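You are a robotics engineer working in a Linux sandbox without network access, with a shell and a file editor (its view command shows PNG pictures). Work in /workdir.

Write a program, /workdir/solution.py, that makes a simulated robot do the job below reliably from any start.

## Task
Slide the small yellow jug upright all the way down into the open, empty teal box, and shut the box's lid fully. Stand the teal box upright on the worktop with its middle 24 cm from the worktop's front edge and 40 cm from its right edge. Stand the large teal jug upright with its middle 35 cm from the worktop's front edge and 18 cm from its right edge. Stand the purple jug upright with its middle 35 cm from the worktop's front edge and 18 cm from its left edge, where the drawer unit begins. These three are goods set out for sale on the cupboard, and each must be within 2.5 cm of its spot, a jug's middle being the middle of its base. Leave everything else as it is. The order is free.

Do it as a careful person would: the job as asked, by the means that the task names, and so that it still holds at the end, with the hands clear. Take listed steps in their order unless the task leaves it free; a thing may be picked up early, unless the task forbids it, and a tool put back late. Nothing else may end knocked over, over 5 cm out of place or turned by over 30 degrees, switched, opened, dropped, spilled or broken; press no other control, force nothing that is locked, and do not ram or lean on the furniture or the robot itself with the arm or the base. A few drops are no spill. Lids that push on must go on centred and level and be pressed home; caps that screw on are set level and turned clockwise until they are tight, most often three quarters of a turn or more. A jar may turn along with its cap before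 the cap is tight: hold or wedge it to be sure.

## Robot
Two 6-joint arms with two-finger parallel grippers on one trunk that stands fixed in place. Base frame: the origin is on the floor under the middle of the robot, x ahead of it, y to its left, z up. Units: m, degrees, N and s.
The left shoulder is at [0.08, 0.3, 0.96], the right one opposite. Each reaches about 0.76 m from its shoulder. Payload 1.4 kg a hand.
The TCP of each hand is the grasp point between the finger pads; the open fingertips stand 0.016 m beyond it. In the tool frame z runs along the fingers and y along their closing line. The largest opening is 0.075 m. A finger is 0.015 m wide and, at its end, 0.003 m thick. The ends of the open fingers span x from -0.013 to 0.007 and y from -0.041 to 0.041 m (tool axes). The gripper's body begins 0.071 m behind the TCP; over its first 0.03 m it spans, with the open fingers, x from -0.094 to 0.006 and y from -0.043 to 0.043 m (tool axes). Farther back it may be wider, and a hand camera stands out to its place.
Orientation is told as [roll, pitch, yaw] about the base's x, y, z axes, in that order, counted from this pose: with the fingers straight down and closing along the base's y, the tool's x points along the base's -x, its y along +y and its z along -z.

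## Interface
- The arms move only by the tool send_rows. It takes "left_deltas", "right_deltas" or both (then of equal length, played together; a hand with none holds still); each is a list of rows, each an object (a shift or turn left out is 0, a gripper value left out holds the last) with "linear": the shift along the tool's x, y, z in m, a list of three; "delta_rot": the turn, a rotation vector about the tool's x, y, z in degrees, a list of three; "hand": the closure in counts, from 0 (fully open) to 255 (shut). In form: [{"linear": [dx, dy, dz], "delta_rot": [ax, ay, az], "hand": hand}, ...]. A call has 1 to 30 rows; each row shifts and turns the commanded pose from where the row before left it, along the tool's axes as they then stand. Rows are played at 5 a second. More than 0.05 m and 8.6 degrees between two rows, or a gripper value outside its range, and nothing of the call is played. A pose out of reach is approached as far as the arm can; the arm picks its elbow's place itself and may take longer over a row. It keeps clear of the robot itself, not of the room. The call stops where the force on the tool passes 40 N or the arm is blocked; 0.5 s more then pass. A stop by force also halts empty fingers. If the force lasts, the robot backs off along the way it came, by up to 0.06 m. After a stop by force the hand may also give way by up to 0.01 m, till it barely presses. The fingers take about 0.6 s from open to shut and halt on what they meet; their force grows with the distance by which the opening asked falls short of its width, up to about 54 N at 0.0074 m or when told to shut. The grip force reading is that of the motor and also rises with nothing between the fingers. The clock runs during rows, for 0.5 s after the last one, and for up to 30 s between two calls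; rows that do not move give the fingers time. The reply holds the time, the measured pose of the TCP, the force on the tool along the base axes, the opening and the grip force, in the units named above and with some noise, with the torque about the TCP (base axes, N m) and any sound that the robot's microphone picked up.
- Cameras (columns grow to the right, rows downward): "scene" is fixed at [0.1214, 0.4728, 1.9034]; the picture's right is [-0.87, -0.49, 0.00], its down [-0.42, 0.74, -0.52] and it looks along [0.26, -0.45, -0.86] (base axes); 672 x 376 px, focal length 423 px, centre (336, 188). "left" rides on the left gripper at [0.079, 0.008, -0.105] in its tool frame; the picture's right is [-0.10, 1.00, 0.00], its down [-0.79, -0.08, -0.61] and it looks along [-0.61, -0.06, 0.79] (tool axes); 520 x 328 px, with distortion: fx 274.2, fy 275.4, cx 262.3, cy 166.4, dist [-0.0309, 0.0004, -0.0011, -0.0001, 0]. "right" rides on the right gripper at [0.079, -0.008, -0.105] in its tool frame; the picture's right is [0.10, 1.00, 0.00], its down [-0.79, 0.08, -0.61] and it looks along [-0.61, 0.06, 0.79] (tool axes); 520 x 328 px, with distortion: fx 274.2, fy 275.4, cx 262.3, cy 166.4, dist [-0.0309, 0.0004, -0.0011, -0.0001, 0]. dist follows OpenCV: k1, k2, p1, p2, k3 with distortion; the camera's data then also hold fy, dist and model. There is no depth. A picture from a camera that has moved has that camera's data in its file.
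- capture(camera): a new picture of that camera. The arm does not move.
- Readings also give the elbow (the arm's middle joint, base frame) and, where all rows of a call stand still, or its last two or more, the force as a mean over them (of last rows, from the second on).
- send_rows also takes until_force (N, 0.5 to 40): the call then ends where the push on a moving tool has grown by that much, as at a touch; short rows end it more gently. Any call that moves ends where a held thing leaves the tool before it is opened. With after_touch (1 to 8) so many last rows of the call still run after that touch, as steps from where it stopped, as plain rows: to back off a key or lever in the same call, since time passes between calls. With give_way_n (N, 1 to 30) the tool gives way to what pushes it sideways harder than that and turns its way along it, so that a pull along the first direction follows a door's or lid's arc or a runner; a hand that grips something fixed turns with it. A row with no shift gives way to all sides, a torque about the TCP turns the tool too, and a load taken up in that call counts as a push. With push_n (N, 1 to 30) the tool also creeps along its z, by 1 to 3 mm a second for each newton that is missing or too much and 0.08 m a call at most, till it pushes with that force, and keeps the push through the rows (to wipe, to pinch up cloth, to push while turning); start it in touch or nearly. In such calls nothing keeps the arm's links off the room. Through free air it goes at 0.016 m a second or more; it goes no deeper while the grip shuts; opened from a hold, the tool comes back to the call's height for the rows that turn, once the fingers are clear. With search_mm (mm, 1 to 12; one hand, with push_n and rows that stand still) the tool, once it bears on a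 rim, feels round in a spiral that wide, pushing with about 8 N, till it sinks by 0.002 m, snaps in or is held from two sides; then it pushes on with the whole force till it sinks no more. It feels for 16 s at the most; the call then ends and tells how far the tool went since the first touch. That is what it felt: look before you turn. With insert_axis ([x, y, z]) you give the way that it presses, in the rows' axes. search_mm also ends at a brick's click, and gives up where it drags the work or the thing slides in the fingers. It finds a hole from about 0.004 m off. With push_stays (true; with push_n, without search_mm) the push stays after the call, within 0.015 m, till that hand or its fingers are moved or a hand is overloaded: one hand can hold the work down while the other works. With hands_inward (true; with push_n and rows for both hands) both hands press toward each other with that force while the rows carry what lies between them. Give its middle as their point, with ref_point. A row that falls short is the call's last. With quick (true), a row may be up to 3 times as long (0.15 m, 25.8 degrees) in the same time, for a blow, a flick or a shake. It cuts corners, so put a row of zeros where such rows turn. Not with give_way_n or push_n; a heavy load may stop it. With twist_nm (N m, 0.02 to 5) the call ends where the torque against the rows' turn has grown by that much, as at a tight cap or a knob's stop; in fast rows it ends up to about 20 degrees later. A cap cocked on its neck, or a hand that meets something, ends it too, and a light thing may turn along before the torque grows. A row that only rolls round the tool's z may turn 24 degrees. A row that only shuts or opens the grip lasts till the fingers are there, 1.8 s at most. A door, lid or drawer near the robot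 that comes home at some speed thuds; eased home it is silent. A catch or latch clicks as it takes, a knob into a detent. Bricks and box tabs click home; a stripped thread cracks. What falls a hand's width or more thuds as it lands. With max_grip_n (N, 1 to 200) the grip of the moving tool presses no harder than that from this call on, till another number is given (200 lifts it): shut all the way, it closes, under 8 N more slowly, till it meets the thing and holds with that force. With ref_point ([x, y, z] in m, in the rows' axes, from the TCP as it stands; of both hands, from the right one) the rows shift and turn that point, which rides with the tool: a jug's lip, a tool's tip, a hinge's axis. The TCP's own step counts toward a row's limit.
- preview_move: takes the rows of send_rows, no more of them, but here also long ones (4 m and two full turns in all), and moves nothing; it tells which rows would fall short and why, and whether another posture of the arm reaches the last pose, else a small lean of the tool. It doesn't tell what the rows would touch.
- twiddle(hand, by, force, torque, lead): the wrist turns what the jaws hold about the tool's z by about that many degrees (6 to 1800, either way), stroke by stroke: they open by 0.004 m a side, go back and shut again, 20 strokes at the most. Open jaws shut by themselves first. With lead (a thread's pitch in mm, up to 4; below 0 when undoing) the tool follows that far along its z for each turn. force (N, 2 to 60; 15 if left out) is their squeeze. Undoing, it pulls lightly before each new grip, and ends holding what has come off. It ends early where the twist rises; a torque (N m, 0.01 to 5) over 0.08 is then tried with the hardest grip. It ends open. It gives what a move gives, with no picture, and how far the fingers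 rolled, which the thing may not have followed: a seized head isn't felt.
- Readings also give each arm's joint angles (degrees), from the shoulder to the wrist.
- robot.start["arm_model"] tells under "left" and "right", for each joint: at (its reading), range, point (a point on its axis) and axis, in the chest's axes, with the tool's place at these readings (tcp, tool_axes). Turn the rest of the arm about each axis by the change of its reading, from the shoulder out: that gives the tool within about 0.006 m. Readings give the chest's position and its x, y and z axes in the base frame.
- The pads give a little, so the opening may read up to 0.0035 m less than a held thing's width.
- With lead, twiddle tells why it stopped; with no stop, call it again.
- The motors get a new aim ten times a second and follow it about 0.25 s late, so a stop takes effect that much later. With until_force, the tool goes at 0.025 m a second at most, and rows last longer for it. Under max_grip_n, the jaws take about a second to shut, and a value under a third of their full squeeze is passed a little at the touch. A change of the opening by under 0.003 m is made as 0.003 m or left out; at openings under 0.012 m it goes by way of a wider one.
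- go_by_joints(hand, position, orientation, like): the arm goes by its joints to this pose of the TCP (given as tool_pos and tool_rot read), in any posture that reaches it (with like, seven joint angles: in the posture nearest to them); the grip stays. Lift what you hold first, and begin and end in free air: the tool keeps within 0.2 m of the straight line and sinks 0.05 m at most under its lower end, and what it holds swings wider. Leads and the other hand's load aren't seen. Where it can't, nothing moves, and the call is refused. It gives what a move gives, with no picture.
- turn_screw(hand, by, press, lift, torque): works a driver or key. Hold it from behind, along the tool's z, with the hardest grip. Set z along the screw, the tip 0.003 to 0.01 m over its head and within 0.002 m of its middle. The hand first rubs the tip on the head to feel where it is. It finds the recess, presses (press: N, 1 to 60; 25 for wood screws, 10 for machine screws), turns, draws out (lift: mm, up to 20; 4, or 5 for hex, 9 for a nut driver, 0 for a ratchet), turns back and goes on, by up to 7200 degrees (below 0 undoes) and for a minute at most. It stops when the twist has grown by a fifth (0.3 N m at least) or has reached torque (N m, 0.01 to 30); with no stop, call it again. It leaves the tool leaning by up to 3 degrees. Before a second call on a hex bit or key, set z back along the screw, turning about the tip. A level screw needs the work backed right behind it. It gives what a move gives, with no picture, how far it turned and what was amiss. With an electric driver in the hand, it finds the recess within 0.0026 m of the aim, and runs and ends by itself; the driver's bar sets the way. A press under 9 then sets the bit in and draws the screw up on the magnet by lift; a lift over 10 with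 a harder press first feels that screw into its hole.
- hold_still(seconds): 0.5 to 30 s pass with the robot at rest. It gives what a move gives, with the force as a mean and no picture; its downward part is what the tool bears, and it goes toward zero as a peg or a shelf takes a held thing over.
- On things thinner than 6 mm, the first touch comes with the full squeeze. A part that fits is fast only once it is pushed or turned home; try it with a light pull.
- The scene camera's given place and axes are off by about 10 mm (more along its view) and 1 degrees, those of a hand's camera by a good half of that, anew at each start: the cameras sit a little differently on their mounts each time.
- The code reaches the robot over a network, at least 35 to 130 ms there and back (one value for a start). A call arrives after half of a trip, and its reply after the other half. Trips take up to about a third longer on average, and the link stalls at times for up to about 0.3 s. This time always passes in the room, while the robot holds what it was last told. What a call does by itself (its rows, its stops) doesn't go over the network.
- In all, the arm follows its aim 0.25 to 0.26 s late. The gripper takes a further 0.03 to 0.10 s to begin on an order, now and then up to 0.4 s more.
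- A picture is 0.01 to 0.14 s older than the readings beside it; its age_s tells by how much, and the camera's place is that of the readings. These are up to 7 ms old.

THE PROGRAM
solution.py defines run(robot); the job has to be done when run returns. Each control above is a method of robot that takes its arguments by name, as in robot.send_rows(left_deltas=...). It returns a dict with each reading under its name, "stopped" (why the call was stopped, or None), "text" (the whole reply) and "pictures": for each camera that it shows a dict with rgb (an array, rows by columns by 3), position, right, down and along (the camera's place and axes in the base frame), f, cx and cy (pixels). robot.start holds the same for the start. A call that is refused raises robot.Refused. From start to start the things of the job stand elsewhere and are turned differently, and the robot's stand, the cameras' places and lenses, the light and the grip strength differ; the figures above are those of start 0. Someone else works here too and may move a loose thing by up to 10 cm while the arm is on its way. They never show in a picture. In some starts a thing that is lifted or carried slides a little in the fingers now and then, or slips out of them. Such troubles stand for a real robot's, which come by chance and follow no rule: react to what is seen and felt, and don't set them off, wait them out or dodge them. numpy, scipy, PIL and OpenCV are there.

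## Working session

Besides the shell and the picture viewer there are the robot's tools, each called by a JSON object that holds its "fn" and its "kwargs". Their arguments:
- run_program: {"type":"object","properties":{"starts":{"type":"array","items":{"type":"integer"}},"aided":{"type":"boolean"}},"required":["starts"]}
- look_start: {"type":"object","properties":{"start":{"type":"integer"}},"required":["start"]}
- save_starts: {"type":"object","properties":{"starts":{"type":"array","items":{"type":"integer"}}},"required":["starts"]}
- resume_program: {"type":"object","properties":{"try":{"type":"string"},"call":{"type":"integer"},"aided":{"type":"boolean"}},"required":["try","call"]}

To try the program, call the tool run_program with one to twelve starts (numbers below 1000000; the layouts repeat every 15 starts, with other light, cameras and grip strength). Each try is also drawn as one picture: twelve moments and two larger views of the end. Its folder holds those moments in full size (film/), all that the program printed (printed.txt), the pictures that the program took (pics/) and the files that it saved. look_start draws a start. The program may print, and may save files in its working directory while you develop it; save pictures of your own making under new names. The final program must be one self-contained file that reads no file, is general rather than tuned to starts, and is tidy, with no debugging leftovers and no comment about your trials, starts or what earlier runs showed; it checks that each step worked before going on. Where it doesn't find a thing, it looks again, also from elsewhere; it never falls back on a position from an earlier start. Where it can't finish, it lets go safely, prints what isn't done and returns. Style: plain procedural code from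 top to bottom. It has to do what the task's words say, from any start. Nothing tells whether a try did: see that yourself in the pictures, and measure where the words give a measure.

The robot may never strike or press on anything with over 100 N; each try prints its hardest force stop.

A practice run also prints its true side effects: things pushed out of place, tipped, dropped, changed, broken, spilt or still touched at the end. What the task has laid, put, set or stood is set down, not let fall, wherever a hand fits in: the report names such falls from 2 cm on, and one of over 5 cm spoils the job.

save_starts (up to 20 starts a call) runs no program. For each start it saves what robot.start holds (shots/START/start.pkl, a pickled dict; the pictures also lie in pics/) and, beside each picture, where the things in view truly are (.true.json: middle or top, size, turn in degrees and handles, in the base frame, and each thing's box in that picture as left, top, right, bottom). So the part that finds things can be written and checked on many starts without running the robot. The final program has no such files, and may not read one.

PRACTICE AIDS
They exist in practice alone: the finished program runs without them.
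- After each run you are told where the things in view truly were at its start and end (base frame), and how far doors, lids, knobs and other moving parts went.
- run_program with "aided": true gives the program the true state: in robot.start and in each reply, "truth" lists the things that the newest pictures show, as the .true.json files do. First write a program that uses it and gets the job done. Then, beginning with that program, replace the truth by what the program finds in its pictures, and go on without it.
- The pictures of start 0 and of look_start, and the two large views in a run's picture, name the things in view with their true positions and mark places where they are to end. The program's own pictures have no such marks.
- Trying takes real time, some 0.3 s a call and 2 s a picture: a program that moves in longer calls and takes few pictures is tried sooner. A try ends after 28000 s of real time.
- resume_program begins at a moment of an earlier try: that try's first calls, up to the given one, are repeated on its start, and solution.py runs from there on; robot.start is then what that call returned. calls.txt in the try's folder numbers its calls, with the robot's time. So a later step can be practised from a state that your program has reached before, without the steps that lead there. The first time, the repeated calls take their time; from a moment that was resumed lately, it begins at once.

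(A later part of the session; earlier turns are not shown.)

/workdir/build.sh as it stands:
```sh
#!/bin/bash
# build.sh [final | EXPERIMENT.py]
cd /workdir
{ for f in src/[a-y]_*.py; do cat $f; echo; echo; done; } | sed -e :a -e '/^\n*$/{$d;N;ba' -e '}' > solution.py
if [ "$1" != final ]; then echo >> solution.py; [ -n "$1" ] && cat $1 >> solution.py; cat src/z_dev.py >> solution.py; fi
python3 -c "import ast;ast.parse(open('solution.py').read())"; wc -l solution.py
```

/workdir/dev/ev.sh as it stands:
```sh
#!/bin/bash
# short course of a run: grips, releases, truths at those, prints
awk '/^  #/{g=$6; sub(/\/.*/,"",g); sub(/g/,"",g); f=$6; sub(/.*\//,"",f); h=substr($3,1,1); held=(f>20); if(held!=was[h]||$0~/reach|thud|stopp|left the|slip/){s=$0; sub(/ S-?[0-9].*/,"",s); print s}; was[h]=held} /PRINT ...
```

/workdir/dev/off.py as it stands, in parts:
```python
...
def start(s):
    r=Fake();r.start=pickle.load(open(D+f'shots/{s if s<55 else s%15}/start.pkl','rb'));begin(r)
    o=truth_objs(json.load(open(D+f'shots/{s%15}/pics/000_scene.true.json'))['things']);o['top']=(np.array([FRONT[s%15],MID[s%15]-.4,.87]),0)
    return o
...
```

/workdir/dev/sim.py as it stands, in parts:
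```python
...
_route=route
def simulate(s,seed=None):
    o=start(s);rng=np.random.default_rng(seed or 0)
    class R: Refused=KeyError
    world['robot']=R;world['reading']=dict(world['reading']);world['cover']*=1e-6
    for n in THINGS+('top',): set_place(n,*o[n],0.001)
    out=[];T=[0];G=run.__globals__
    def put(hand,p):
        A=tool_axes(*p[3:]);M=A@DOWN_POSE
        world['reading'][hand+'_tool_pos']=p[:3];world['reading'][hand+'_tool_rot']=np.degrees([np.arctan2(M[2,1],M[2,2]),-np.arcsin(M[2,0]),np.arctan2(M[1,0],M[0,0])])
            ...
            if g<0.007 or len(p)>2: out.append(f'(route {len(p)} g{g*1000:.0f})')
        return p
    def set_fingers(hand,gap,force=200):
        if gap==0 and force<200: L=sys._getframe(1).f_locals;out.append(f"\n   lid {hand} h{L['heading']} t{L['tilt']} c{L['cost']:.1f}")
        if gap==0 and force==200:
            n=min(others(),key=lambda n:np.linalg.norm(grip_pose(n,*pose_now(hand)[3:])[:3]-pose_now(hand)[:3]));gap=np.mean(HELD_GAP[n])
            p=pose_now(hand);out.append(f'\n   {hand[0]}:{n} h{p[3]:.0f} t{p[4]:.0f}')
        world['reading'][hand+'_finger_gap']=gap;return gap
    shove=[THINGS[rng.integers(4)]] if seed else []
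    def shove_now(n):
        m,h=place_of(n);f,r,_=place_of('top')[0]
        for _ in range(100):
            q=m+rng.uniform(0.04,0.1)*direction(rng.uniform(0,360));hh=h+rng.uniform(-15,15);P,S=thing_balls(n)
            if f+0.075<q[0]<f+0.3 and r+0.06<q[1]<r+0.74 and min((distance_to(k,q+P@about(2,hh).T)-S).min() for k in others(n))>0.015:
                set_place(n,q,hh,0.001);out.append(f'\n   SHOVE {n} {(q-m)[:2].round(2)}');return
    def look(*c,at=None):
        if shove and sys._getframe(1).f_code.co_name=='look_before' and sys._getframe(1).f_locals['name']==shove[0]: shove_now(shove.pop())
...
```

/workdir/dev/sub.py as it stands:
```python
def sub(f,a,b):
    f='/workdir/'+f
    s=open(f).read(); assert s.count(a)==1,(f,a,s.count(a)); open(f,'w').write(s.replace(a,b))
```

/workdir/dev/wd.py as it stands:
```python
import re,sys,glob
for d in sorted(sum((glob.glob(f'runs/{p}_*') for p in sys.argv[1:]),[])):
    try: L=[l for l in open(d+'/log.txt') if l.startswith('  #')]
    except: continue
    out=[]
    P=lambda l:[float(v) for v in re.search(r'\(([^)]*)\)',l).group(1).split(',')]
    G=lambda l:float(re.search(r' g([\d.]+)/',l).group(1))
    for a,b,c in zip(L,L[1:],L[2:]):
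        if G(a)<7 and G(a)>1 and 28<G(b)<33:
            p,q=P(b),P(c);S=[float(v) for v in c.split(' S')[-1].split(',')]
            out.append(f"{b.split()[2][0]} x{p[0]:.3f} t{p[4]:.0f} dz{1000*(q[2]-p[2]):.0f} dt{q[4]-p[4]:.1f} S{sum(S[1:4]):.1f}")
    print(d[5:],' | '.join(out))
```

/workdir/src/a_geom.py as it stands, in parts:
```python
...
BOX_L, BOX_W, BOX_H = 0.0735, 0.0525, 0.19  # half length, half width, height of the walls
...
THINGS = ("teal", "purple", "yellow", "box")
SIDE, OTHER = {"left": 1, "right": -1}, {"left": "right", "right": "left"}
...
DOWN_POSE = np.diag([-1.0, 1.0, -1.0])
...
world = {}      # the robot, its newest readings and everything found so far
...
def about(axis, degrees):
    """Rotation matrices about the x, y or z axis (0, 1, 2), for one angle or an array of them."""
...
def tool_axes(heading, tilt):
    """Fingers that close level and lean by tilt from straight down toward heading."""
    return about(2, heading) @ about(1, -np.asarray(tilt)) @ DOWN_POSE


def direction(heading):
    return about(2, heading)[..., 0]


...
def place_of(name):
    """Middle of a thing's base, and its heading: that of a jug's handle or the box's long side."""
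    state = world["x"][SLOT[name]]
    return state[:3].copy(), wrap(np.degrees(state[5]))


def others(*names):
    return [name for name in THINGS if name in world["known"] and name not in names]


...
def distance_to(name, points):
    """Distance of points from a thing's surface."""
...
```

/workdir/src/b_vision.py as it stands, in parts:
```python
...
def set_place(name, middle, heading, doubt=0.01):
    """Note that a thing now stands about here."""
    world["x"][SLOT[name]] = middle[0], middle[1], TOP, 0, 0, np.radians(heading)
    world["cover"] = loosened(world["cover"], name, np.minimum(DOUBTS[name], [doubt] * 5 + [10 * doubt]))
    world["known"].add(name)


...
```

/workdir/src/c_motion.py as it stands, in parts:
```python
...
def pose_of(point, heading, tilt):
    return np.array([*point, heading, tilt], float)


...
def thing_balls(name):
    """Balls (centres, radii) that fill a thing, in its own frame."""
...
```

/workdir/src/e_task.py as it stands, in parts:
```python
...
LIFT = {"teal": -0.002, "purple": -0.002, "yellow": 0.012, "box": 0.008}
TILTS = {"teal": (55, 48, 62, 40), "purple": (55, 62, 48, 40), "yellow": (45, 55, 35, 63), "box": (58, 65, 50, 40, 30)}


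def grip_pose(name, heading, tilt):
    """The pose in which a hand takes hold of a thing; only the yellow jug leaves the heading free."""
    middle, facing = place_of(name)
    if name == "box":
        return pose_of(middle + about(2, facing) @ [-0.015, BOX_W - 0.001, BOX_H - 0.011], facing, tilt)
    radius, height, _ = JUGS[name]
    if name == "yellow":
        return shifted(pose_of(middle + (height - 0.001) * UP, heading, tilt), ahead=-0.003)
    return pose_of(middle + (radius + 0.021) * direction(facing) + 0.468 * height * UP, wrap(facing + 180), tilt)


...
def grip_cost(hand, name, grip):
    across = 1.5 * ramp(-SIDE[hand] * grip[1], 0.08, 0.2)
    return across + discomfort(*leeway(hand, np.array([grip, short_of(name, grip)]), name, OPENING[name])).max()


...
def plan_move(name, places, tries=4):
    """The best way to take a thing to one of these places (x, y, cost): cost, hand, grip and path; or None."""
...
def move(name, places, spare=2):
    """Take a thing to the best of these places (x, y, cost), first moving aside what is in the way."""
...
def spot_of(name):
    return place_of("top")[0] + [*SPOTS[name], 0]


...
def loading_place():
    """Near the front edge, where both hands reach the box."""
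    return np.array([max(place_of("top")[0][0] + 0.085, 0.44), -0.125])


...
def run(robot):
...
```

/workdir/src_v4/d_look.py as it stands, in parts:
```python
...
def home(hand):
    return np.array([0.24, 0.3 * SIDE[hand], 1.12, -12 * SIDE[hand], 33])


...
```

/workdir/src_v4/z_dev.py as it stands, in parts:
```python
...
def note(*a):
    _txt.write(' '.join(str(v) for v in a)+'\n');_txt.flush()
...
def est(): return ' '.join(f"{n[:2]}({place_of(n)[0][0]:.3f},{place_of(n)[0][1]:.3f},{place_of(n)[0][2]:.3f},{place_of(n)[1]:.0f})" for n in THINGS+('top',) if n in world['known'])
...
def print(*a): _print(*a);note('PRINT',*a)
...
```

```bash
cd /workdir; cp -r src src_v5; cat > /tmp/p.py <<'E'
import sys;sys.path.insert(0,'/workdir/dev')
from sub import sub
E_='src/e_task.py'
sub(E_,'''TILTS = {"teal": (55, 48, 62, 40), "purple": (55, 62, 48, 40), "yellow": (45, 55, 35, 63), "box": (58, 65, 50, 40, 30)}
''','''TILTS = {"teal": (55, 48, 62, 40), "purple": (55, 62, 48, 40), "yellow": (45, 55, 35, 63),
         "box": (58, 65, 50, 40, 30, 72)}
''')
sub(E_,'''        return pose_of(middle + about(2, facing) @ [-0.015, BOX_W - 0.001, BOX_H - 0.011], facing, tilt)
''','''        back, depth = (0.035, 0.003) if tilt > 70 else (0.015, 0.011)      # a flat, shallow grip reaches farthest
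        return pose_of(middle + about(2, facing) @ [-back, BOX_W - 0.001, BOX_H - depth], facing, tilt)
''')
sub('dev/sim.py','''q=m+rng.uniform(0.04,0.1)*''','''q=m+rng.uniform(0.05,0.1)*''')
sub('dev/sim.py','''f+0.075<q[0]<f+0.3 and''','''f+0.075<q[0]<f+0.42 and''')
sub('dev/sim.py','''shove=[THINGS[rng.integers(4)]] if seed else []''','''shove=[THINGS[seed//1000]] if seed else []''')
E
python /tmp/p.py; cd dev; export OMP_NUM_THREADS=1; head -8 off.py; cat > shv.py <<'E'
# share of box shoves after which a plan to the loading place exists
from off import *
import sys
rng=np.random.default_rng(0);bad=[];N=0
G=run.__globals__;G['in_reach']=lambda h,p:True
for s in map(int,sys.argv[1:]):
    o=start(s);world['reading']=dict(world['reading']);world['cover']*=1e-6
    for hand in SIDE:
        p=home(hand);M=tool_axes(*p[3:])@DOWN_POSE
        world['reading'][hand+'_tool_pos']=p[:3];world['reading'][hand+'_tool_rot']=np.degrees([np.arctan2(M[2,1],M[2,2]),-np.arcsin(M[2,0]),np.arctan2(M[1,0],M[0,0])])
    for n in THINGS+('top',): set_place(n,*o[n],0.001)
    set_place('teal',spot_of('teal'),180,0.001);x,y=loading_place();set_place('yellow',(x,max(y-0.255,o['top'][0][1]+0.06)),10,0.001)
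    for k in range(24):
        q=o['box'][0]+rng.uniform(0.05,0.1)*direction(k*15);h=rng.uniform(-14,14);P,S=thing_balls('box')
        if q[0]<o['top'][0][0]+0.075 or min((distance_to(n,q+P@about(2,h).T)-S).min() for n in others('box'))<0.0: continue
        set_place('box',q,h,0.001);N+=1
        pl=plan_move('box',np.array([[x,y,0],[x,y+0.012,0.5]]),1)
        if pl is None or pl[2][4]>70:
            world['known']-={'purple','teal','yellow'};p2=plan_move('box',np.array([[x,y,0],[x,y+0.012,0.5]]),1);g=min(grip_cost(hh,'box',grip_pose('box',0,t)) for hh in SIDE for t in TILTS['box']);world['known']|={'purple','teal','yellow'}
            bad.append(f"{s}:({q[0]:.2f},{q[1]:.2f},{h:.0f})"+('flat' if pl else 'BLOCKED' if p2 else 'NOPATH' if g<np.inf else 'FAR'))
print(N,len(bad),' '.join(bad))
E
cd ..; ./build.sh; cd dev; (python shv.py 0 1 2 3 4 5 6 7 > /tmp/a.txt 2>&1 & python shv.py 8 9 10 11 12 13 14 > /tmp/b.txt 2>&1; wait); cat /tmp/a.txt /tmp/b.txt
```

```text
import pickle,json,time,sys,os,glob
import numpy as np, cv2
np.set_printoptions(precision=4,suppress=True,linewidth=200)
D=os.path.dirname(os.path.abspath(__file__))+'/../'
for f in sorted(glob.glob(D+'src/[a-y]_*.py')): exec(compile(open(f).read(),f,'exec'))
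from vis0 import truth_objs,FRONT,MID
class Fake: pass
def start(s):
1713 solution.py
164 15 0:(0.49,0.16,1)flat 1:(0.71,0.21,-7)BLOCKED 1:(0.71,0.23,-12)BLOCKED 1:(0.67,0.24,-10)BLOCKED 1:(0.66,0.25,8)BLOCKED 1:(0.55,0.21,12)flat 3:(0.46,0.19,-5)flat 4:(0.69,-0.01,2)flat 5:(0.60,0.19,9)BLOCKED 5:(0.55,0.10,6)flat 6:(0.66,0.03,-12)BLOCKED 6:(0.66,0.04,-2)BLOCKED 6:(0.65,0.06,2)BLOCKED 6:(0.62,0.06,12)flat 6:(0.66,-0.06,-8)flat
155 11 8:(0.50,0.15,-9)flat 9:(0.63,0.14,-10)BLOCKED 9:(0.60,0.15,-13)BLOCKED 11:(0.57,0.11,-10)BLOCKED 11:(0.55,0.10,-12)BLOCKED 12:(0.70,-0.05,-12)flat 12:(0.72,-0.02,2)flat 12:(0.67,-0.02,8)flat 14:(0.65,0.03,-12)BLOCKED 14:(0.65,0.05,-2)BLOCKED 14:(0.63,0.06,2)flat
```

```bash
cd /workdir/dev; export OMP_NUM_THREADS=1; A=""; B=""; for k in 0 1 2 3 4 5; do for s in $(seq 0 14); do a="$s:$((3000+k*15+s))"; if (( (k+s)%2 )); then A="$A $a"; else B="$B $a"; fi; done; done; (timeout 570 python sim.py $A > /tmp/r1.txt 2>&1 & timeout 570 python sim.py $B > /tmp/r2.txt 2>&1; wait); cat /tmp/r1.txt /tmp/r2.txt | wc -l; cat /tmp/r1.txt /tmp/r2.txt | grep -c "box h[-0-9]* t72"; cat /tmp/r1.txt /tmp/r2.txt | awk '$5+0>20{print $2,$3,$5}' | paste -sd'|'; grep -hv "Done\.$" /tmp/r1.txt /tmp/r2.txt | sed 's/(route [^)]*)//g; s/  */ /g' | cut -c1-700
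```

```text
90
4
5 3005 49s|5 3035 50s|5 3065 50s|5 3020 52s|5 3050 51s|5 3080 52s
```

```bash
cd /workdir/dev; export OMP_NUM_THREADS=1; python - <<'E'
s=open('sim.py').read()
s=s.replace("def simulate(s,seed=None):","def simulate(s,seed=None,*to):").replace("        m,h=place_of(n);f,r,_=place_of('top')[0]\n","        m,h=place_of(n);f,r,_=place_of('top')[0]\n        if to: set_place(n,(to[0]/1000,to[1]/1000),to[2],0.001);out.append(f'\\n   SHOVE {n} to {to}');return\n")
open('sim.py','w').write(s)
E
(timeout 570 python sim.py 1:3000:710:210:-7 1:3000:670:240:-10 5:3000:600:190:9 6:3000:660:30:-12 6:3000:650:60:2 12:3000:720:-20:2 12:3000:700:-50:-12 > /tmp/r1.txt 2>&1 & timeout 570 python sim.py 9:3000:630:140:-10 9:3000:600:150:-13 11:3000:570:110:-10 11:3000:550:100:-12 14:3000:650:30:-12 14:3000:650:50:-2 4:3000:690:-10:2 > /tmp/r2.txt 2>&1; wait); cat /tmp/r1.txt /tmp/r2.txt | sed 's/(route [^)]*)//g; s/  */ /g; s/ r:teal.*SHOVE//; s/| r:yellow h[-0-9]* t5[04] |.*| \(Done\|Not done\)/.. \1/; s/ hand h[-0-9]*//g' | cut -c1-420
```

```text
== 1 3000 cpu 8s robot 160s | box to (710, 210, -7) | Trouble: the box has been moved. | l:purple h0 t62 ->(0.490,0.340,-180) | l:box h-7 t65 ->(0.450,-0.125,3) .. Done.
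== 1 3000 cpu 12s robot 161s | box to (670, 240, -10) | Trouble: the box has been moved. | l:purple h0 t62 ->(0.490,0.222,-180) | l:box h-10 t58 ->(0.450,-0.125,5) .. Done.
== 5 3000 cpu 51s robot 153s | box to (600, 190, 9) | Trouble: the box has been moved. | l:box h9 t58 ->(0.440,-0.125,4) .. Done.
== 6 3000 cpu 13s robot 158s | box to (660, 30, -12) | Trouble: the box has been moved. (noroute 5s) | l:purple h-0 t62 ->(0.480,0.181,-180) | l:box h-12 t58 ->(0.500,-0.125,-2) .. Done.
== 6 3000 cpu 7s robot 157s | box to (650, 60, 2) | Trouble: the box has been moved. | l:purple h-0 t62 ->(0.480,0.181,-180) | l:box h2 t65 ->(0.500,-0.125,2) .. Done.
== 12 3000 cpu 7s robot 146s | box to (720, -20, 2) | Trouble: the box has been moved. | l:box h2 t72 ->(0.450,-0.125,2) .. Done.
== 12 3000 cpu 7s robot 145s | box to (700, -50, -12) | Trouble: the box has been moved. | l:box h-12 t72 ->(0.450,-0.125,3) .. Done.
== 9 3000 cpu 76s robot 156s | box to (630, 140, -10) | Trouble: the box has been moved. (noroute 4s) (noroute 5s) (noroute 6s) (noroute 6s) (noroute 6s) (noroute 7s) (noroute 7s) (noroute 5s) | l:purple h-0 t62 ->(0.430,0.151,-175) | l:box h-10 t58 ->(0.450,-0.125,5) .. Done.
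== 9 3000 cpu 85s robot 156s | box to (600, 150, -13) | Trouble: the box has been moved. (noroute 5s) (noroute 6s) (noroute 6s) (noroute 5s) (noroute 6s) (noroute 5s) (noroute 6s) (noroute 5s) (noroute 6s) | l:purple h-0 t62 ->(0.430,0.151,-175) | l:box h-13 t58 ->(0.450,-0.125,2) .. Done.
== 11 3000 cpu 15s robot 157s | box to (570, 110, -10) | Trouble: the box has been moved. (noroute 6s) | l:purple h0 t62 ->(0.670,0.240,170) | l:box h-10 t58 ->(0.450,-0.125,5) .. Done.
== 11 3000 cpu 8s robot 155s | box to (550, 100, -12) | Trouble: the box has been moved. | l:purple h0 t62 ->(0.580,0.240,175) | l:box h-12 t58 ->(0.450,-0.125,3) .. Done.
== 14 3000 cpu 7s robot 147s | box to (650, 30, -12) | Trouble: the box has been moved. | l:purple h0 t62 ->(0.765,0.170,175) | l:box h-12 t58 ->(0.500,-0.125,-2) .. Done.
== 14 3000 cpu 7s robot 147s | box to (650, 50, -2) | Trouble: the box has been moved. | l:purple h0 t62 ->(0.765,0.170,165) | l:box h-2 t58 ->(0.500,-0.125,-2) .. Done.
== 4 3000 cpu 7s robot 143s | box to (690, -10, 2) | Trouble: the box has been moved. | l:box h2 t72 ->(0.450,-0.125,2) .. Done.
```

```bash
cd /workdir; ls exp | tail -5; cat > exp/far.py <<'E'
_pack=pack;_once=[1]
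def pack():
    if _once:
        _once.pop()
        y=place_of("box")[0][1]
        note('EXP far')
        _hc=globals()['heading_cost']
        try: move("box", np.array([[x, yy, 8*(0.75-x)] for x in (0.73,0.72,0.71,0.70,0.69) for yy in (-0.02,0.0,-0.08)]))
        finally: note('EXP far done',est())
    _pack()
E
./build.sh exp/far.py
```

```text
e9.py
peek.py
press.py
rare.py
snap.py
1723 solution.py
```

{"fn": "run_program", "kwargs": {"starts": [282,274,283,281,279]}}

```text
start 282: the program ran to its end; ended at 290 s after 215 calls; force stops 0; side effects: none; picture: runs/027_start282/film.png
truly, at the start (base frame, m): small vacuum jug middle [0.577, -0.314, 0.945], turned -66.0 degrees; small jug box middle [0.625, -0.048, 0.966], turned -180.0 degrees; store cupboard worktop top [0.648, -0.15, 0.87], turned -90.0 degrees; small jug box lid middle [0.625, -0.136, 1.103], turned to 133.6 degrees (shut 0.0, open 170.0); large vacuum jug middle [0.495, -0.486, 0.972], turned -180.0 degrees; medium vacuum jug middle [0.542, 0.187, 0.957], turned -180.0 degrees; small jug lid middle [0.57, -0.299, 1.015], turned -66.0 degrees; medium jug lid middle [0.558, 0.187, 1.04], turned 180.0 degrees; large jug lid middle [0.511, -0.486, 1.07], turned 180.0 degrees; right store cupboard door middle [0.397, -0.349, 0.491], turned to 0.0 degrees (shut 0.0, open 108.0); top supply unit drawer middle [0.582, 0.57, 0.744], slid to 0.0 (shut 0.0, open 0.445); microfibre cloth middle [0.647, 0.571, 0.873], its own corners [[0.824, 0.414, 0.873], [0.803, 0.736, 0.875], [0.48, 0.722, 0.873], [0.501, 0.4, 0.875]], 100% lying open
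truly, at the end (base frame, m): small jug box middle [0.604, -0.148, 0.966], turned -177.0 degrees; small jug box lid middle [0.604, -0.147, 1.061], turned to -0.0 degrees (shut 0.0, open 170.0); large vacuum jug middle [0.706, -0.381, 0.972], turned -143.0 degrees; medium vacuum jug middle [0.7, 0.07, 0.957], turned -177.0 degrees
truly, parts that move: small jug box lid turns from 0 (shut) to 170 (open) degrees: 133.6 at the start, -0 to 170 on the way, -0 at the end; right store cupboard door turns from 0 (shut) to 108 (open) degrees: 0 at the start, 0 to 0 on the way, 0 at the end; top supply unit drawer slides from 0 (shut) to 445 (open) mm: 0 at the start, 0 to 0 on the way, 0 at the end
Done.

start 274: the program ran to its end; ended at 283 s after 206 calls; force stops 0; side effects: none; picture: runs/027_start274/film.png
truly, at the start (base frame, m): small vacuum jug middle [0.563, -0.234, 0.945], turned 2.0 degrees; small jug box middle [0.595, -0.031, 0.966], turned -180.0 degrees; store cupboard worktop top [0.648, -0.1, 0.87], turned -90.0 degrees; small jug box lid middle [0.595, -0.119, 1.103], turned to 133.6 degrees (shut 0.0, open 170.0); large vacuum jug middle [0.483, -0.457, 0.972], turned -180.0 degrees; medium vacuum jug middle [0.461, 0.248, 0.957], turned -180.0 degrees; medium jug lid middle [0.477, 0.248, 1.04], turned 180.0 degrees; small jug lid middle [0.547, -0.235, 1.015], turned 2.0 degrees; large jug lid middle [0.499, -0.457, 1.07], turned 180.0 degrees; right store cupboard door middle [0.397, -0.299, 0.491], turned to 0.0 degrees (shut 0.0, open 108.0); top supply unit drawer middle [0.582, 0.62, 0.744], slid to 0.0 (shut 0.0, open 0.445); microfibre cloth middle [0.647, 0.621, 0.873], its own corners [[0.824, 0.464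, 0.873], [0.803, 0.786, 0.875], [0.48, 0.772, 0.873], [0.501, 0.45, 0.875]], 100% lying open
truly, at the end (base frame, m): small jug box middle [0.608, -0.101, 0.966], turned -176.0 degrees; small jug box lid middle [0.608, -0.1, 1.061], turned to -0.0 degrees (shut 0.0, open 170.0); large vacuum jug middle [0.704, -0.329, 0.972], turned -167.0 degrees; medium vacuum jug middle [0.7, 0.122, 0.957], turned -177.0 degrees
truly, parts that move: small jug box lid turns from 0 (shut) to 170 (open) degrees: 133.6 at the start, -0 to 169.8 on the way, -0 at the end; right store cupboard door turns from 0 (shut) to 108 (open) degrees: 0 at the start, 0 to 0 on the way, 0 at the end; top supply unit drawer slides from 0 (shut) to 445 (open) mm: 0 at the start, 0 to 0 on the way, 0 at the end
Done.

start 283: the program ran to its end; ended at 159 s after 141 calls; force stops 0; side effects: none; picture: runs/027_start283/film.png
truly, at the start (base frame, m): small vacuum jug middle [0.554, -0.193, 0.945], turned -108.0 degrees; small jug box middle [0.589, 0.075, 0.966], turned -180.0 degrees; small jug box lid middle [0.589, -0.013, 1.103], turned to 133.6 degrees (shut 0.0, open 170.0); large vacuum jug middle [0.484, -0.389, 0.972], turned -180.0 degrees; medium vacuum jug middle [0.468, 0.304, 0.957], turned -180.0 degrees; medium jug lid middle [0.484, 0.304, 1.04], turned 180.0 degrees; large jug lid middle [0.5, -0.389, 1.07], turned 180.0 degrees; small jug lid middle [0.559, -0.177, 1.015], turned -108.0 degrees; right store cupboard door middle [0.447, -0.249, 0.491], turned to 0.0 degrees (shut 0.0, open 108.0); left store cupboard door middle [0.447, 0.149, 0.491], turned to 0.0 degrees (shut 0.0, open 108.0)
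truly, at the end (base frame, m): small vacuum jug middle [0.482, -0.38, 0.945], turned -167.0 degrees; small jug box middle [0.74, -0.076, 0.966], turned 179.0 degrees; store cupboard worktop top [0.698, -0.05, 0.87], turned -90.0 degrees; small jug box lid middle [0.738, -0.16, 1.107], turned to 127.5 degrees (shut 0.0, open 170.0); large vacuum jug middle [0.751, -0.278, 0.972], turned -170.0 degrees; medium vacuum jug middle [0.749, 0.176, 0.957], turned -177.0 degrees; small jug lid middle [0.498, -0.376, 1.015], turned -167.0 degrees
truly, parts that move: small jug box lid turns from 0 (shut) to 170 (open) degrees: 133.6 at the start, 127.5 to 133.6 on the way, 127.5 at the end; right store cupboard door turns from 0 (shut) to 108 (open) degrees: 0 at the start, 0 to 0 on the way, 0 at the end; left store cupboard door turns from 0 (shut) to 108 (open) degrees: 0 at the start, 0 to 0 on the way, 0 at the end
Trouble: the box is not to be seen from close by.
Trouble: the box is out of reach.
Trouble: the box is out of reach.
Trouble: the box is out of reach.
Trouble: the box is out of reach.
Trouble: the box is out of reach.
Trouble: the box is out of reach.
Trouble: the box is out of reach.
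Not done: the yellow jug is not in the box; the box's lid is not shut; the box is 9.0 cm from its spot.

start 281: the program ran to its end; ended at 275 s after 200 calls; force stops 0; side effects: none; picture: runs/027_start281/film.png
truly, at the start (base frame, m): small vacuum jug middle [0.52, -0.205, 0.945], turned -126.0 degrees; small jug box middle [0.57, 0.008, 0.966], turned -180.0 degrees; small jug box lid middle [0.57, -0.08, 1.103], turned to 133.6 degrees (shut 0.0, open 170.0); large vacuum jug middle [0.454, -0.397, 0.972], turned -180.0 degrees; medium vacuum jug middle [0.431, 0.217, 0.957], turned -180.0 degrees; medium jug lid middle [0.447, 0.217, 1.04], turned 180.0 degrees; large jug lid middle [0.47, -0.397, 1.07], turned 180.0 degrees; small jug lid middle [0.53, -0.192, 1.015], turned -126.0 degrees; right store cupboard door middle [0.397, -0.299, 0.491], turned to 0.0 degrees (shut 0.0, open 108.0); top supply unit drawer middle [0.582, 0.62, 0.744], slid to 0.0 (shut 0.0, open 0.445)
truly, at the end (base frame, m): small jug box middle [0.606, -0.097, 0.966], turned -177.0 degrees; small jug box lid middle [0.606, -0.095, 1.061], turned to -0.0 degrees (shut 0.0, open 170.0); large vacuum jug middle [0.699, -0.325, 0.972], turned 177.0 degrees; medium vacuum jug middle [0.698, 0.119, 0.957], turned -179.0 degrees
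truly, parts that move: small jug box lid turns from 0 (shut) to 170 (open) degrees: 133.6 at the start, -0 to 170 on the way, -0 at the end; right store cupboard door turns from 0 (shut) to 108 (open) degrees: 0 at the start, 0 to 0 on the way, 0 at the end; top supply unit drawer slides from 0 (shut) to 445 (open) mm: 0 at the start, 0 to 0 on the way, 0 at the end
Done.

start 279: the program ran to its end; ended at 296 s after 213 calls; force stops 0; side effects: none; picture: runs/027_start279/film.png
truly, at the start (base frame, m): small vacuum jug middle [0.556, -0.205, 0.945], turned 59.0 degrees; small jug box middle [0.584, 0.093, 0.966], turned -180.0 degrees; store cupboard worktop top [0.648, -0.1, 0.87], turned -90.0 degrees; small jug box lid middle [0.584, 0.005, 1.103], turned to 133.6 degrees (shut 0.0, open 170.0); large vacuum jug middle [0.508, -0.367, 0.972], turned -180.0 degrees; medium vacuum jug middle [0.461, 0.251, 0.957], turned -180.0 degrees; medium jug lid middle [0.477, 0.251, 1.04], turned 180.0 degrees; small jug lid middle [0.548, -0.219, 1.015], turned 59.0 degrees; large jug lid middle [0.524, -0.367, 1.07], turned 180.0 degrees; top supply unit drawer middle [0.582, 0.62, 0.744], slid to 0.0 (shut 0.0, open 0.445); right store cupboard door middle [0.397, -0.299, 0.491], turned to 0.0 degrees (shut 0.0, open 108.0); microfibre cloth middle [0.647, 0.621, 0.873], its own corners [[0.824, 0.464, 0.873], [0.803, 0.786, 0.875], [0.48, 0.772, 0.873], [0.501, 0.45, 0.875]], 100% lying open
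truly, at the end (base frame, m): small jug box middle [0.609, -0.099, 0.966], turned -178.0 degrees; small jug box lid middle [0.609, -0.097, 1.061], turned to -0.0 degrees (shut 0.0, open 170.0); large vacuum jug middle [0.701, -0.329, 0.972], turned -171.0 degrees; medium vacuum jug middle [0.7, 0.122, 0.957], turned -175.0 degrees
truly, parts that move: small jug box lid turns from 0 (shut) to 170 (open) degrees: 133.6 at the start, -0 to 169.8 on the way, -0 at the end; top supply unit drawer slides from 0 (shut) to 445 (open) mm: 0 at the start, 0 to 0 on the way, 0 at the end; right store cupboard door turns from 0 (shut) to 108 (open) degrees: 0 at the start, 0 to 0 on the way, 0 at the end
Done.
```

```bash
cd /workdir; grep -n "EXP\|PRINT\|bo(" runs/027_start283/log.txt | cut -c1-200 | head -20; echo; awk '/EXP far$/{f=1} f{print} /out of reach/{exit}' runs/027_start283/log.txt | cut -c1-140 | head -75
```

```text
16:LOOK 8 s te68/72 pu66/72 ye86/91 bo107/89 | te(0.519,-0.415,0.870,-180,t0) pu(0.502,0.289,0.870,-180,t0) ye(0.579,-0.199,0.870,-180,t0) bo(0.608,0.057,0.870,1,t0)
17:LOOK 8 l te31/100 pu80/85 ye75/80 bo74/90 | te(0.510,-0.402,0.870,-180,t0) pu(0.494,0.299,0.870,-180,t0) ye(0.570,-0.187,0.870,-180,t0) bo(0.599,0.068,0.870,0,t0)
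18:LOOK 8 r te62/85 ye81/86 bo61/97 | te(0.505,-0.395,0.870,-180,t0) ye(0.565,-0.182,0.870,-180,t0) bo(0.597,0.071,0.870,0,t0)
25:LOOK 8 r to45/100 | bo(0.592,0.073,0.870,0,t0)
46:EXP far
68:LOOK 15 l pu81/86 ye76/81 bo36/97 to40/98 | bo(0.725,-0.000,0.870,0,t0)
70:EXP far done te(0.769,-0.279,0.870,-171) pu(0.485,0.303,0.870,-180) ye(0.560,-0.180,0.870,-108) bo(0.726,-0.000,0.870,0) to(0.415,-0.453,0.870,-0)
96:PRINT Trouble: the box is not to be seen from close by.
99:LOOK 24 s te46/57 pu67/73 ye75/80 bo101/92 to85/94 | bo(0.739,-0.078,0.870,-1,t0)
102:PRINT Trouble: the box is out of reach.
106:PRINT Trouble: the box is out of reach.
110:PRINT Trouble: the box is out of reach.
135:PRINT Trouble: the box is out of reach.
139:PRINT Trouble: the box is out of reach.
143:PRINT Trouble: the box is out of reach.
147:PRINT Trouble: the box is out of reach.
154:PRINT Not done: the yellow jug is not in the box; the box's lid is not shut; the box is 9.0 cm from its spot.

EXP far
  #38 t48 l10 (0.405,0.113,1.053,-12.0,40.9) F2,-0,1 g74.9/0  S-0.0,0.3,-0.4,-0.6,-0.3,-0.1
LOOK 13 l ye75/80 bo52/83 to19/95 |
  #40 t50 l3 (0.407,0.110,1.053,-12.1,41.1) F-1,1,-1 g29.9/0  S0.1,0.3,-0.3,-0.2,-0.2,-0.1
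  #41 t52 l11 (0.520,0.127,1.098,0.2,71.6) F-5,3,-2 g29.9/0  S-0.1,0.5,-0.5,-0.6,-0.3,-0.3
LOOK 14 l bo28/100 |
  #43 t54 l1 (0.522,0.124,1.102,0.4,72.3) F0,1,1 g29.9/0  S0.0,0.4,-0.3,-0.5,-0.1,-0.2
  #44 t56 l8 (0.555,0.123,1.064,0.8,73.1) F-0,0,1 g29.9/0  S0.4,0.6,0.1,-0.1,0.8,0.3
  #45 t57 l1 (0.555,0.124,1.058,-0.1,72.2) F-1,-1,1 g29.9/0  S0.4,0.6,0.2,0.3,0.5,0.2
  #46 t58 l3 (0.556,0.124,1.058,0.1,72.2) F-1,0,1 g2.5/58  S0.4,0.6,0.2,0.2,0.6,0.2
  #47 t59 l1 (0.556,0.125,1.059,0.0,71.8) F-8,4,-4 g2.5/58  S0.2,0.1,-0.5,1.3,0.3,0.2
  #48 t60 l1 (0.554,0.125,1.061,-0.0,71.1) F-2,-0,-4 g2.5/59  S0.2,-0.2,-0.2,0.3,-0.0,0.1
  #49 t60 l1 (0.554,0.125,1.061,0.1,71.2) F1,-0,0 g2.5/59  S0.2,-0.5,0.0,-0.4,-0.2,0.0
  #50 t61 l1 (0.554,0.125,1.062,0.2,71.2) F0,-0,-2 g2.5/59  S0.2,-0.9,0.4,-1.3,-0.2,-0.0
  #51 t64 l13 (0.686,0.054,1.069,0.1,71.9) F-12,6,-5 g2.5/59  S-0.3,-0.0,-0.2,-1.6,-0.9,-0.6
  #52 t65 l1 (0.687,0.050,1.069,0.2,71.9) F-7,6,-4 g2.5/59  S-0.2,-0.2,0.1,-1.8,-0.7,-0.8
  #53 t67 l5 (0.690,0.049,1.060,0.2,72.5) F8,-4,4 g2.5/59  S-0.0,-1.2,2.4,-0.6,0.1,-0.2
  #54 t68 l1 (0.690,0.049,1.060,0.2,72.4) F1,-1,-0 g2.5/59  S-0.0,-0.1,0.3,-0.3,-0.1,0.0
  #55 t69 l3 (0.690,0.049,1.061,0.2,72.5) F-6,3,-2 g30.2/0  S-0.0,-0.1,0.4,-0.3,-0.0,-0.0
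  #56 t71 l6 (0.661,0.048,1.095,-0.1,72.2) F8,-4,1 g30.2/0  S-0.2,-1.4,1.1,0.0,-0.5,-0.3
  #57 t75 l17 (0.236,0.300,1.117,-11.6,32.8) F1,-2,-6 g30.2/0  S0.6,-0.2,-0.2,0.2,0.7,0.4
  #58 t77 l3 (0.236,0.300,1.117,-11.5,32.9) F0,0,0 g74.9/0  S0.6,-0.2,-0.1,0.3,0.7,0.5
LOOK 15 l pu81/86 ye76/81 bo36/97 to40/98 | bo(0.725,-0.000,0.870,0,t0)
LOOK 16 s te72/90 pu66/72 ye84/89 bo106/96 to94/98 |
EXP far done te(0.769,-0.279,0.870,-171) pu(0.485,0.303,0.870,-180) ye(0.560,-0.180,0.870,-108) bo(0.726,-0.000,0.870,0) to(0.415,-0.453,0.8
  #63 t80 r9 (0.428,-0.232,1.042,19.3,41.3) F-6,-2,-4 g74.9/0  S0.4,0.5,-0.3,-0.7,-0.1,0.1
LOOK 17 r te36/100 ye62/66 bo58/100 to35/97 |
  #65 t83 r7 (0.527,-0.189,1.052,20.5,45.7) F-6,-2,-3 g74.9/0  S0.1,0.9,-1.1,0.3,0.0,0.2
LOOK 18 r te56/76 ye35/58 bo61/97 to17/100 |
  #67 t85 r7 (0.556,-0.180,1.018,20.2,44.7) F-4,-2,-3 g74.9/0  S0.0,0.9,-1.2,-0.0,0.2,0.3
  #68 t86 r3 (0.557,-0.180,1.018,20.0,44.6) F-5,-2,-1 g62.6/59  S0.0,0.6,-0.6,-0.3,0.1,-0.1
  #69 t88 r4 (0.552,-0.181,1.020,19.9,43.0) F-6,-2,-4 g62.6/59  S-0.0,0.0,-1.3,-1.1,0.1,-0.2
  #70 t89 r1 (0.553,-0.182,1.023,20.0,43.1) F6,0,-1 g62.6/59  S-0.1,-0.5,-1.4,-2.4,0.1,-0.2
  #71 t90 r1 (0.556,-0.181,1.024,19.9,44.0) F-5,-2,-6 g62.6/59  S-0.1,-1.2,-1.5,-2.7,-0.1,-0.2
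  #72 t90 r1 (0.557,-0.180,1.027,20.1,44.5) F7,3,-1 g62.6/59  S-0.2,-1.7,-1.5,-2.8,-0.2,-0.1
  #73 t95 r18 (0.502,-0.373,1.033,-38.6,45.4) F1,0,-5 g62.6/59  S-0.2,-1.4,-1.8,-1.4,1.2,0.6
  #74 t96 r4 (0.497,-0.378,1.038,-39.6,45.7) F4,-0,-2 g62.6/58  S-0.3,-1.8,-0.3,-2.4,0.7,-0.5
  #75 t98 r6 (0.495,-0.377,1.018,-39.2,45.0) F4,0,5 g62.6/59  S0.1,-0.0,0.8,-1.3,0.6,0.2
  #76 t99 r1 (0.495,-0.377,1.018,-39.2,45.1) F-1,1,0 g62.6/58  S-0.0,0.2,-0.3,0.2,0.0,0.1
  #77 t100 r3 (0.495,-0.377,1.018,-39.2,45.1) F1,0,1 g74.9/0  S-0.0,0.2,-0.3,0.2,0.0,0.1
  #78 t102 r6 (0.471,-0.358,1.042,-39.0,44.1) F1,-1,-2 g74.9/0  S0.3,-0.7,-0.6,0.5,0.5,0.4
  #79 t104 r11 (0.238,-0.301,1.122,11.2,33.3) F0,1,-4 g74.9/0  S0.1,-0.1,-0.5,0.3,-0.2,-0.4
LOOK 19 r te74/79 pu42/91 ye68/85 bo39/95 to60/98 | ye(0.499,-0.380,0.870,-170,t0)
LOOK 20 s te74/92 pu65/71 ye77/82 bo106/96 to87/97 |
  #84 t109 l15 (0.545,0.040,1.063,-12.0,42.3) F-9,7,-6 g74.9/0  S0.0,-0.3,1.6,-0.9,-0.1,-0.1
LOOK 21 l te69/86 bo39/100 to18/95 |
  #86 t111 l3 (0.545,0.040,1.062,-12.1,42.0) F1,-0,1 g30.2/0  S-0.0,-0.4,1.4,-0.8,-0.1,-0.2
  #87 t114 l11 (0.656,0.053,1.100,0.2,71.8) F5,-2,3 g30.2/0  S-0.3,0.5,-0.0,-0.4,-0.6,-0.3
LOOK 22 l  |
LOOK 23 s te43/54 pu69/75 ye77/82 to77/94 |
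PRINT Trouble: the box is not to be seen from close by.
  #91 t119 l17 (0.245,0.301,1.118,-11.6,32.6) F1,-0,-0 g30.2/0  S0.3,-0.3,-0.3,0.5,0.5,0.2
  #92 t121 l3 (0.245,0.301,1.118,-11.4,32.7) F1,-1,-1 g74.9/0  S0.3,-0.2,-0.3,0.5,0.5,0.4
LOOK 24 s te46/57 pu67/73 ye75/80 bo101/92 to85/94 | bo(0.739,-0.078,0.870,-1,t0)
LOOK 25 l te30/100 pu81/86 ye29/100 to45/100 |
LOOK 26 r te74/79 pu42/91 ye69/85 bo67/100 to59/100 |
PRINT Trouble: the box is out of reach.
```

```bash
cd /workdir; python dev/wd.py 027; for s in 282 274 281 279; do echo == $s; grep "EXP far done" runs/027_start$s/log.txt | cut -c1-200; bash dev/ev.sh runs/027_start$s 110 | grep -A1 "g2\.[0-9]/\|g1\.[0-9]/" | grep "^  #" | head -4; done
```

```text
027_start274 r x0.683 t73 dz36 dt-0.2 S-0.3 | r x0.408 t73 dz34 dt-0.8 S-0.6 | r x0.589 t58 dz39 dt-1.1 S-1.1
027_start279 l x0.676 t72 dz35 dt-0.1 S0.0 | l x0.427 t72 dz34 dt-0.9 S-1.0 | r x0.595 t58 dz39 dt-1.0 S-1.1
027_start281 r x0.682 t74 dz35 dt0.0 S-0.0 | r x0.419 t72 dz35 dt-0.8 S-0.8 | r x0.591 t57 dz41 dt-0.9 S-0.9
027_start282 r x0.679 t73 dz36 dt-0.3 S-0.3 | r x0.413 t73 dz36 dt-0.2 S-0.1 | r x0.590 t57 dz40 dt-0.9 S-0.8
027_start283 l x0.690 t72 dz34 dt-0.3 S-0.3
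== 282
EXP far done te(0.722,-0.370,0.870,-144) pu(0.562,0.191,0.870,-180) ye(0.574,-0.298,0.870,-66) bo(0.720,-0.075,0.870,7) to(0.366,-0.549,0.870,-0)
  #47 t60 r3 (0.593,0.005,1.057,0.5,71.9) F-4,-2,0 g2.3/54 
  #55 t70 r3 (0.679,-0.029,1.058,5.4,72.9) F-2,-1,-1 g30.4/0 
  #96 t122 r3 (0.681,-0.028,1.058,6.8,71.9) F-8,-4,-1 g2.3/54 
  #105 t135 r3 (0.413,-0.079,1.059,2.4,73.0) F0,-0,-0 g30.4/0 
== 274
EXP far done te(0.719,-0.330,0.870,-168) pu(0.478,0.246,0.870,-180) ye(0.547,-0.239,0.870,3) bo(0.722,-0.076,0.870,5) to(0.365,-0.506,0.870,-0)
  #46 t57 r3 (0.561,0.016,1.057,-0.1,72.4) F-1,-0,2 g2.5/60 
  #54 t68 r3 (0.683,-0.029,1.058,4.9,72.9) F0,0,-0 g30.5/0 
  #93 t117 r3 (0.683,-0.028,1.056,5.0,71.6) F-2,-1,-0 g2.5/60 
  #101 t130 r3 (0.408,-0.080,1.058,5.4,73.1) F0,0,1 g30.5/0 
== 281
EXP far done te(0.720,-0.322,0.870,177) pu(0.452,0.223,0.870,-180) ye(0.534,-0.188,0.870,-129) bo(0.721,-0.077,0.870,6) to(0.369,-0.496,0.870,0)
  #44 t54 r3 (0.538,0.065,1.057,0.4,72.2) F1,2,2 g2.2/55 
  #51 t64 r3 (0.682,-0.030,1.061,5.5,73.5) F2,1,1 g30.3/0 
  #92 t116 r3 (0.682,-0.030,1.057,6.4,72.2) F-3,-2,-0 g2.2/56 
  #100 t128 r3 (0.419,-0.076,1.057,1.8,72.3) F1,0,0 g30.3/0 
== 279
EXP far done te(0.723,-0.329,0.870,-171) pu(0.483,0.250,0.870,-177) ye(0.554,-0.221,0.870,57) bo(0.713,0.002,0.870,1) to(0.370,-0.503,0.870,-0)
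  #49 t59 l3 (0.555,0.144,1.057,-0.0,72.0) F-2,0,0 g2.3/58 
  #57 t71 l3 (0.676,0.053,1.060,0.2,72.5) F-5,3,-2 g30.4/0 
  #99 t125 l3 (0.680,0.053,1.057,0.1,72.7) F5,-3,2 g2.3/58 
  #108 t138 l3 (0.427,-0.076,1.058,-0.3,71.8) F-0,1,-1 g30.4/0 
```

```bash
cd /workdir; cat > exp/far2.py <<'E'
_fb=finish_box;_once=[1]
def finish_box():
    if _once:
        _once.pop()
        note('EXP far')
        try: move("box", np.array([[x, yy, 8*(0.75-x)] for x in (0.71,0.70,0.69) for yy in (spot_of("box")[1]+d for d in (0,-0.02,0.02))]))
        finally: note('EXP far done',est())
    _fb()
E
./build.sh exp/far2.py
```

```text
1721 solution.py
```

{"fn": "run_program", "kwargs": {"starts": [209,242,284,286]}}

```text
start 209: the program ran to its end; ended at 286 s after 209 calls; force stops 0; side effects: none; picture: runs/028_start209/film.png
truly, at the start (base frame, m): small vacuum jug middle [0.57, -0.142, 0.945], turned -97.0 degrees; small jug box middle [0.582, 0.012, 0.966], turned -180.0 degrees; small jug box lid middle [0.582, -0.076, 1.103], turned to 133.6 degrees (shut 0.0, open 170.0); large vacuum jug middle [0.526, -0.316, 0.972], turned -180.0 degrees; medium vacuum jug middle [0.501, 0.155, 0.957], turned -180.0 degrees; medium jug lid middle [0.517, 0.155, 1.04], turned 180.0 degrees; large jug lid middle [0.542, -0.316, 1.07], turned 180.0 degrees; right store cupboard door middle [0.447, -0.249, 0.491], turned to 0.0 degrees (shut 0.0, open 108.0); left store cupboard door middle [0.447, 0.149, 0.491], turned to 0.0 degrees (shut 0.0, open 108.0)
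truly, at the end (base frame, m): small jug box middle [0.656, -0.052, 0.966], turned -175.0 degrees; small jug box lid middle [0.656, -0.051, 1.061], turned to -0.0 degrees (shut 0.0, open 170.0); large vacuum jug middle [0.748, -0.273, 0.972], turned 180.0 degrees; medium vacuum jug middle [0.747, 0.164, 0.957], turned -179.0 degrees
truly, parts that move: small jug box lid turns from 0 (shut) to 170 (open) degrees: 133.6 at the start, -0 to 169.3 on the way, -0 at the end; right store cupboard door turns from 0 (shut) to 108 (open) degrees: 0 at the start, 0 to 0 on the way, 0 at the end; left store cupboard door turns from 0 (shut) to 108 (open) degrees: 0 at the start, 0 to 0 on the way, 0 at the end
Done.

start 242: the program ran to its end; ended at 283 s after 206 calls; force stops 0; side effects: none; picture: runs/028_start242/film.png
truly, at the start (base frame, m): small vacuum jug middle [0.552, -0.159, 0.945], turned 60.0 degrees; small jug box middle [0.589, 0.091, 0.966], turned -180.0 degrees; store cupboard worktop top [0.648, -0.05, 0.87], turned -90.0 degrees; small jug box lid middle [0.589, 0.003, 1.103], turned to 133.6 degrees (shut 0.0, open 170.0); large vacuum jug middle [0.474, -0.399, 0.972], turned -180.0 degrees; medium vacuum jug middle [0.495, 0.299, 0.957], turned -180.0 degrees; medium jug lid middle [0.511, 0.299, 1.04], turned 180.0 degrees; large jug lid middle [0.49, -0.399, 1.07], turned 180.0 degrees; small jug lid middle [0.544, -0.173, 1.015], turned 60.0 degrees; right store cupboard door middle [0.397, -0.249, 0.491], turned to 0.0 degrees (shut 0.0, open 108.0); left store cupboard door middle [0.397, 0.149, 0.491], turned to 0.0 degrees (shut 0.0, open 108.0)
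truly, at the end (base frame, m): small jug box middle [0.609, -0.046, 0.966], turned -172.0 degrees; small jug box lid middle [0.608, -0.045, 1.061], turned to -0.0 degrees (shut 0.0, open 170.0); large vacuum jug middle [0.699, -0.28, 0.972], turned -171.0 degrees; medium vacuum jug middle [0.698, 0.171, 0.957], turned -174.0 degrees
truly, parts that move: small jug box lid turns from 0 (shut) to 170 (open) degrees: 133.6 at the start, -0 to 137.7 on the way, -0 at the end; right store cupboard door turns from 0 (shut) to 108 (open) degrees: 0 at the start, 0 to 0 on the way, 0 at the end; left store cupboard door turns from 0 (shut) to 108 (open) degrees: 0 at the start, 0 to 0 on the way, 0 at the end
Trouble: the box is not in the left hand.
Done.

start 284: the program ran to its end; ended at 292 s after 212 calls; force stops 0; side effects: none; picture: runs/028_start284/film.png
truly, at the start (base frame, m): small vacuum jug middle [0.57, -0.142, 0.945], turned -97.0 degrees; small jug box middle [0.582, 0.012, 0.966], turned -180.0 degrees; store cupboard worktop top [0.698, -0.05, 0.87], turned -90.0 degrees; small jug box lid middle [0.582, -0.076, 1.103], turned to 133.6 degrees (shut 0.0, open 170.0); large vacuum jug middle [0.526, -0.316, 0.972], turned -180.0 degrees; medium vacuum jug middle [0.501, 0.155, 0.957], turned -180.0 degrees; medium jug lid middle [0.517, 0.155, 1.04], turned 180.0 degrees; large jug lid middle [0.542, -0.316, 1.07], turned 180.0 degrees; small jug lid middle [0.572, -0.126, 1.015], turned -97.0 degrees; right store cupboard door middle [0.447, -0.249, 0.491], turned to 0.0 degrees (shut 0.0, open 108.0); left store cupboard door middle [0.447, 0.149, 0.491], turned to 0.0 degrees (shut 0.0, open 108.0)
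truly, at the end (base frame, m): small jug box middle [0.655, -0.052, 0.966], turned -177.0 degrees; small jug box lid middle [0.655, -0.051, 1.061], turned to -0.0 degrees (shut 0.0, open 170.0); large vacuum jug middle [0.749, -0.276, 0.972], turned 179.0 degrees; medium vacuum jug middle [0.748, 0.162, 0.957], turned -176.0 degrees
truly, parts that move: small jug box lid turns from 0 (shut) to 170 (open) degrees: 133.6 at the start, -0 to 169.2 on the way, -0 at the end; right store cupboard door turns from 0 (shut) to 108 (open) degrees: 0 at the start, 0 to 0 on the way, 0 at the end; left store cupboard door turns from 0 (shut) to 108 (open) degrees: 0 at the start, 0 to 0 on the way, 0 at the end
Done.

start 286: the program ran to its end; ended at 294 s after 213 calls; force stops 0; side effects: none; picture: runs/028_start286/film.png
truly, at the start (base frame, m): small vacuum jug middle [0.585, 0.03, 0.945], turned -33.0 degrees; small jug box middle [0.624, 0.188, 0.966], turned -180.0 degrees; small jug box lid middle [0.624, 0.1, 1.103], turned to 133.6 degrees (shut 0.0, open 170.0); large vacuum jug middle [0.514, -0.27, 0.972], turned -180.0 degrees; medium vacuum jug middle [0.515, 0.32, 0.957], turned -180.0 degrees; medium jug lid middle [0.531, 0.32, 1.04], turned 180.0 degrees; large jug lid middle [0.53, -0.27, 1.07], turned 180.0 degrees; small jug lid middle [0.571, 0.039, 1.015], turned -33.0 degrees; right store cupboard door middle [0.397, -0.199, 0.491], turned to 0.0 degrees (shut 0.0, open 108.0); left store cupboard door middle [0.397, 0.199, 0.491], turned to 0.0 degrees (shut 0.0, open 108.0)
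truly, at the end (base frame, m): small jug box middle [0.608, 0.008, 0.966], turned -177.0 degrees; small jug box lid middle [0.608, 0.009, 1.061], turned to -0.0 degrees (shut 0.0, open 170.0); large vacuum jug middle [0.698, -0.225, 0.972], turned 179.0 degrees; medium vacuum jug middle [0.697, 0.224, 0.957], turned -177.0 degrees
truly, parts that move: small jug box lid turns from 0 (shut) to 170 (open) degrees: 133.6 at the start, -0 to 170 on the way, -0 at the end; right store cupboard door turns from 0 (shut) to 108 (open) degrees: 0 at the start, 0 to 0 on the way, 0 at the end; left store cupboard door turns from 0 (shut) to 108 (open) degrees: 0 at the start, 0 to 0 on the way, 0 at the end
Done.
```

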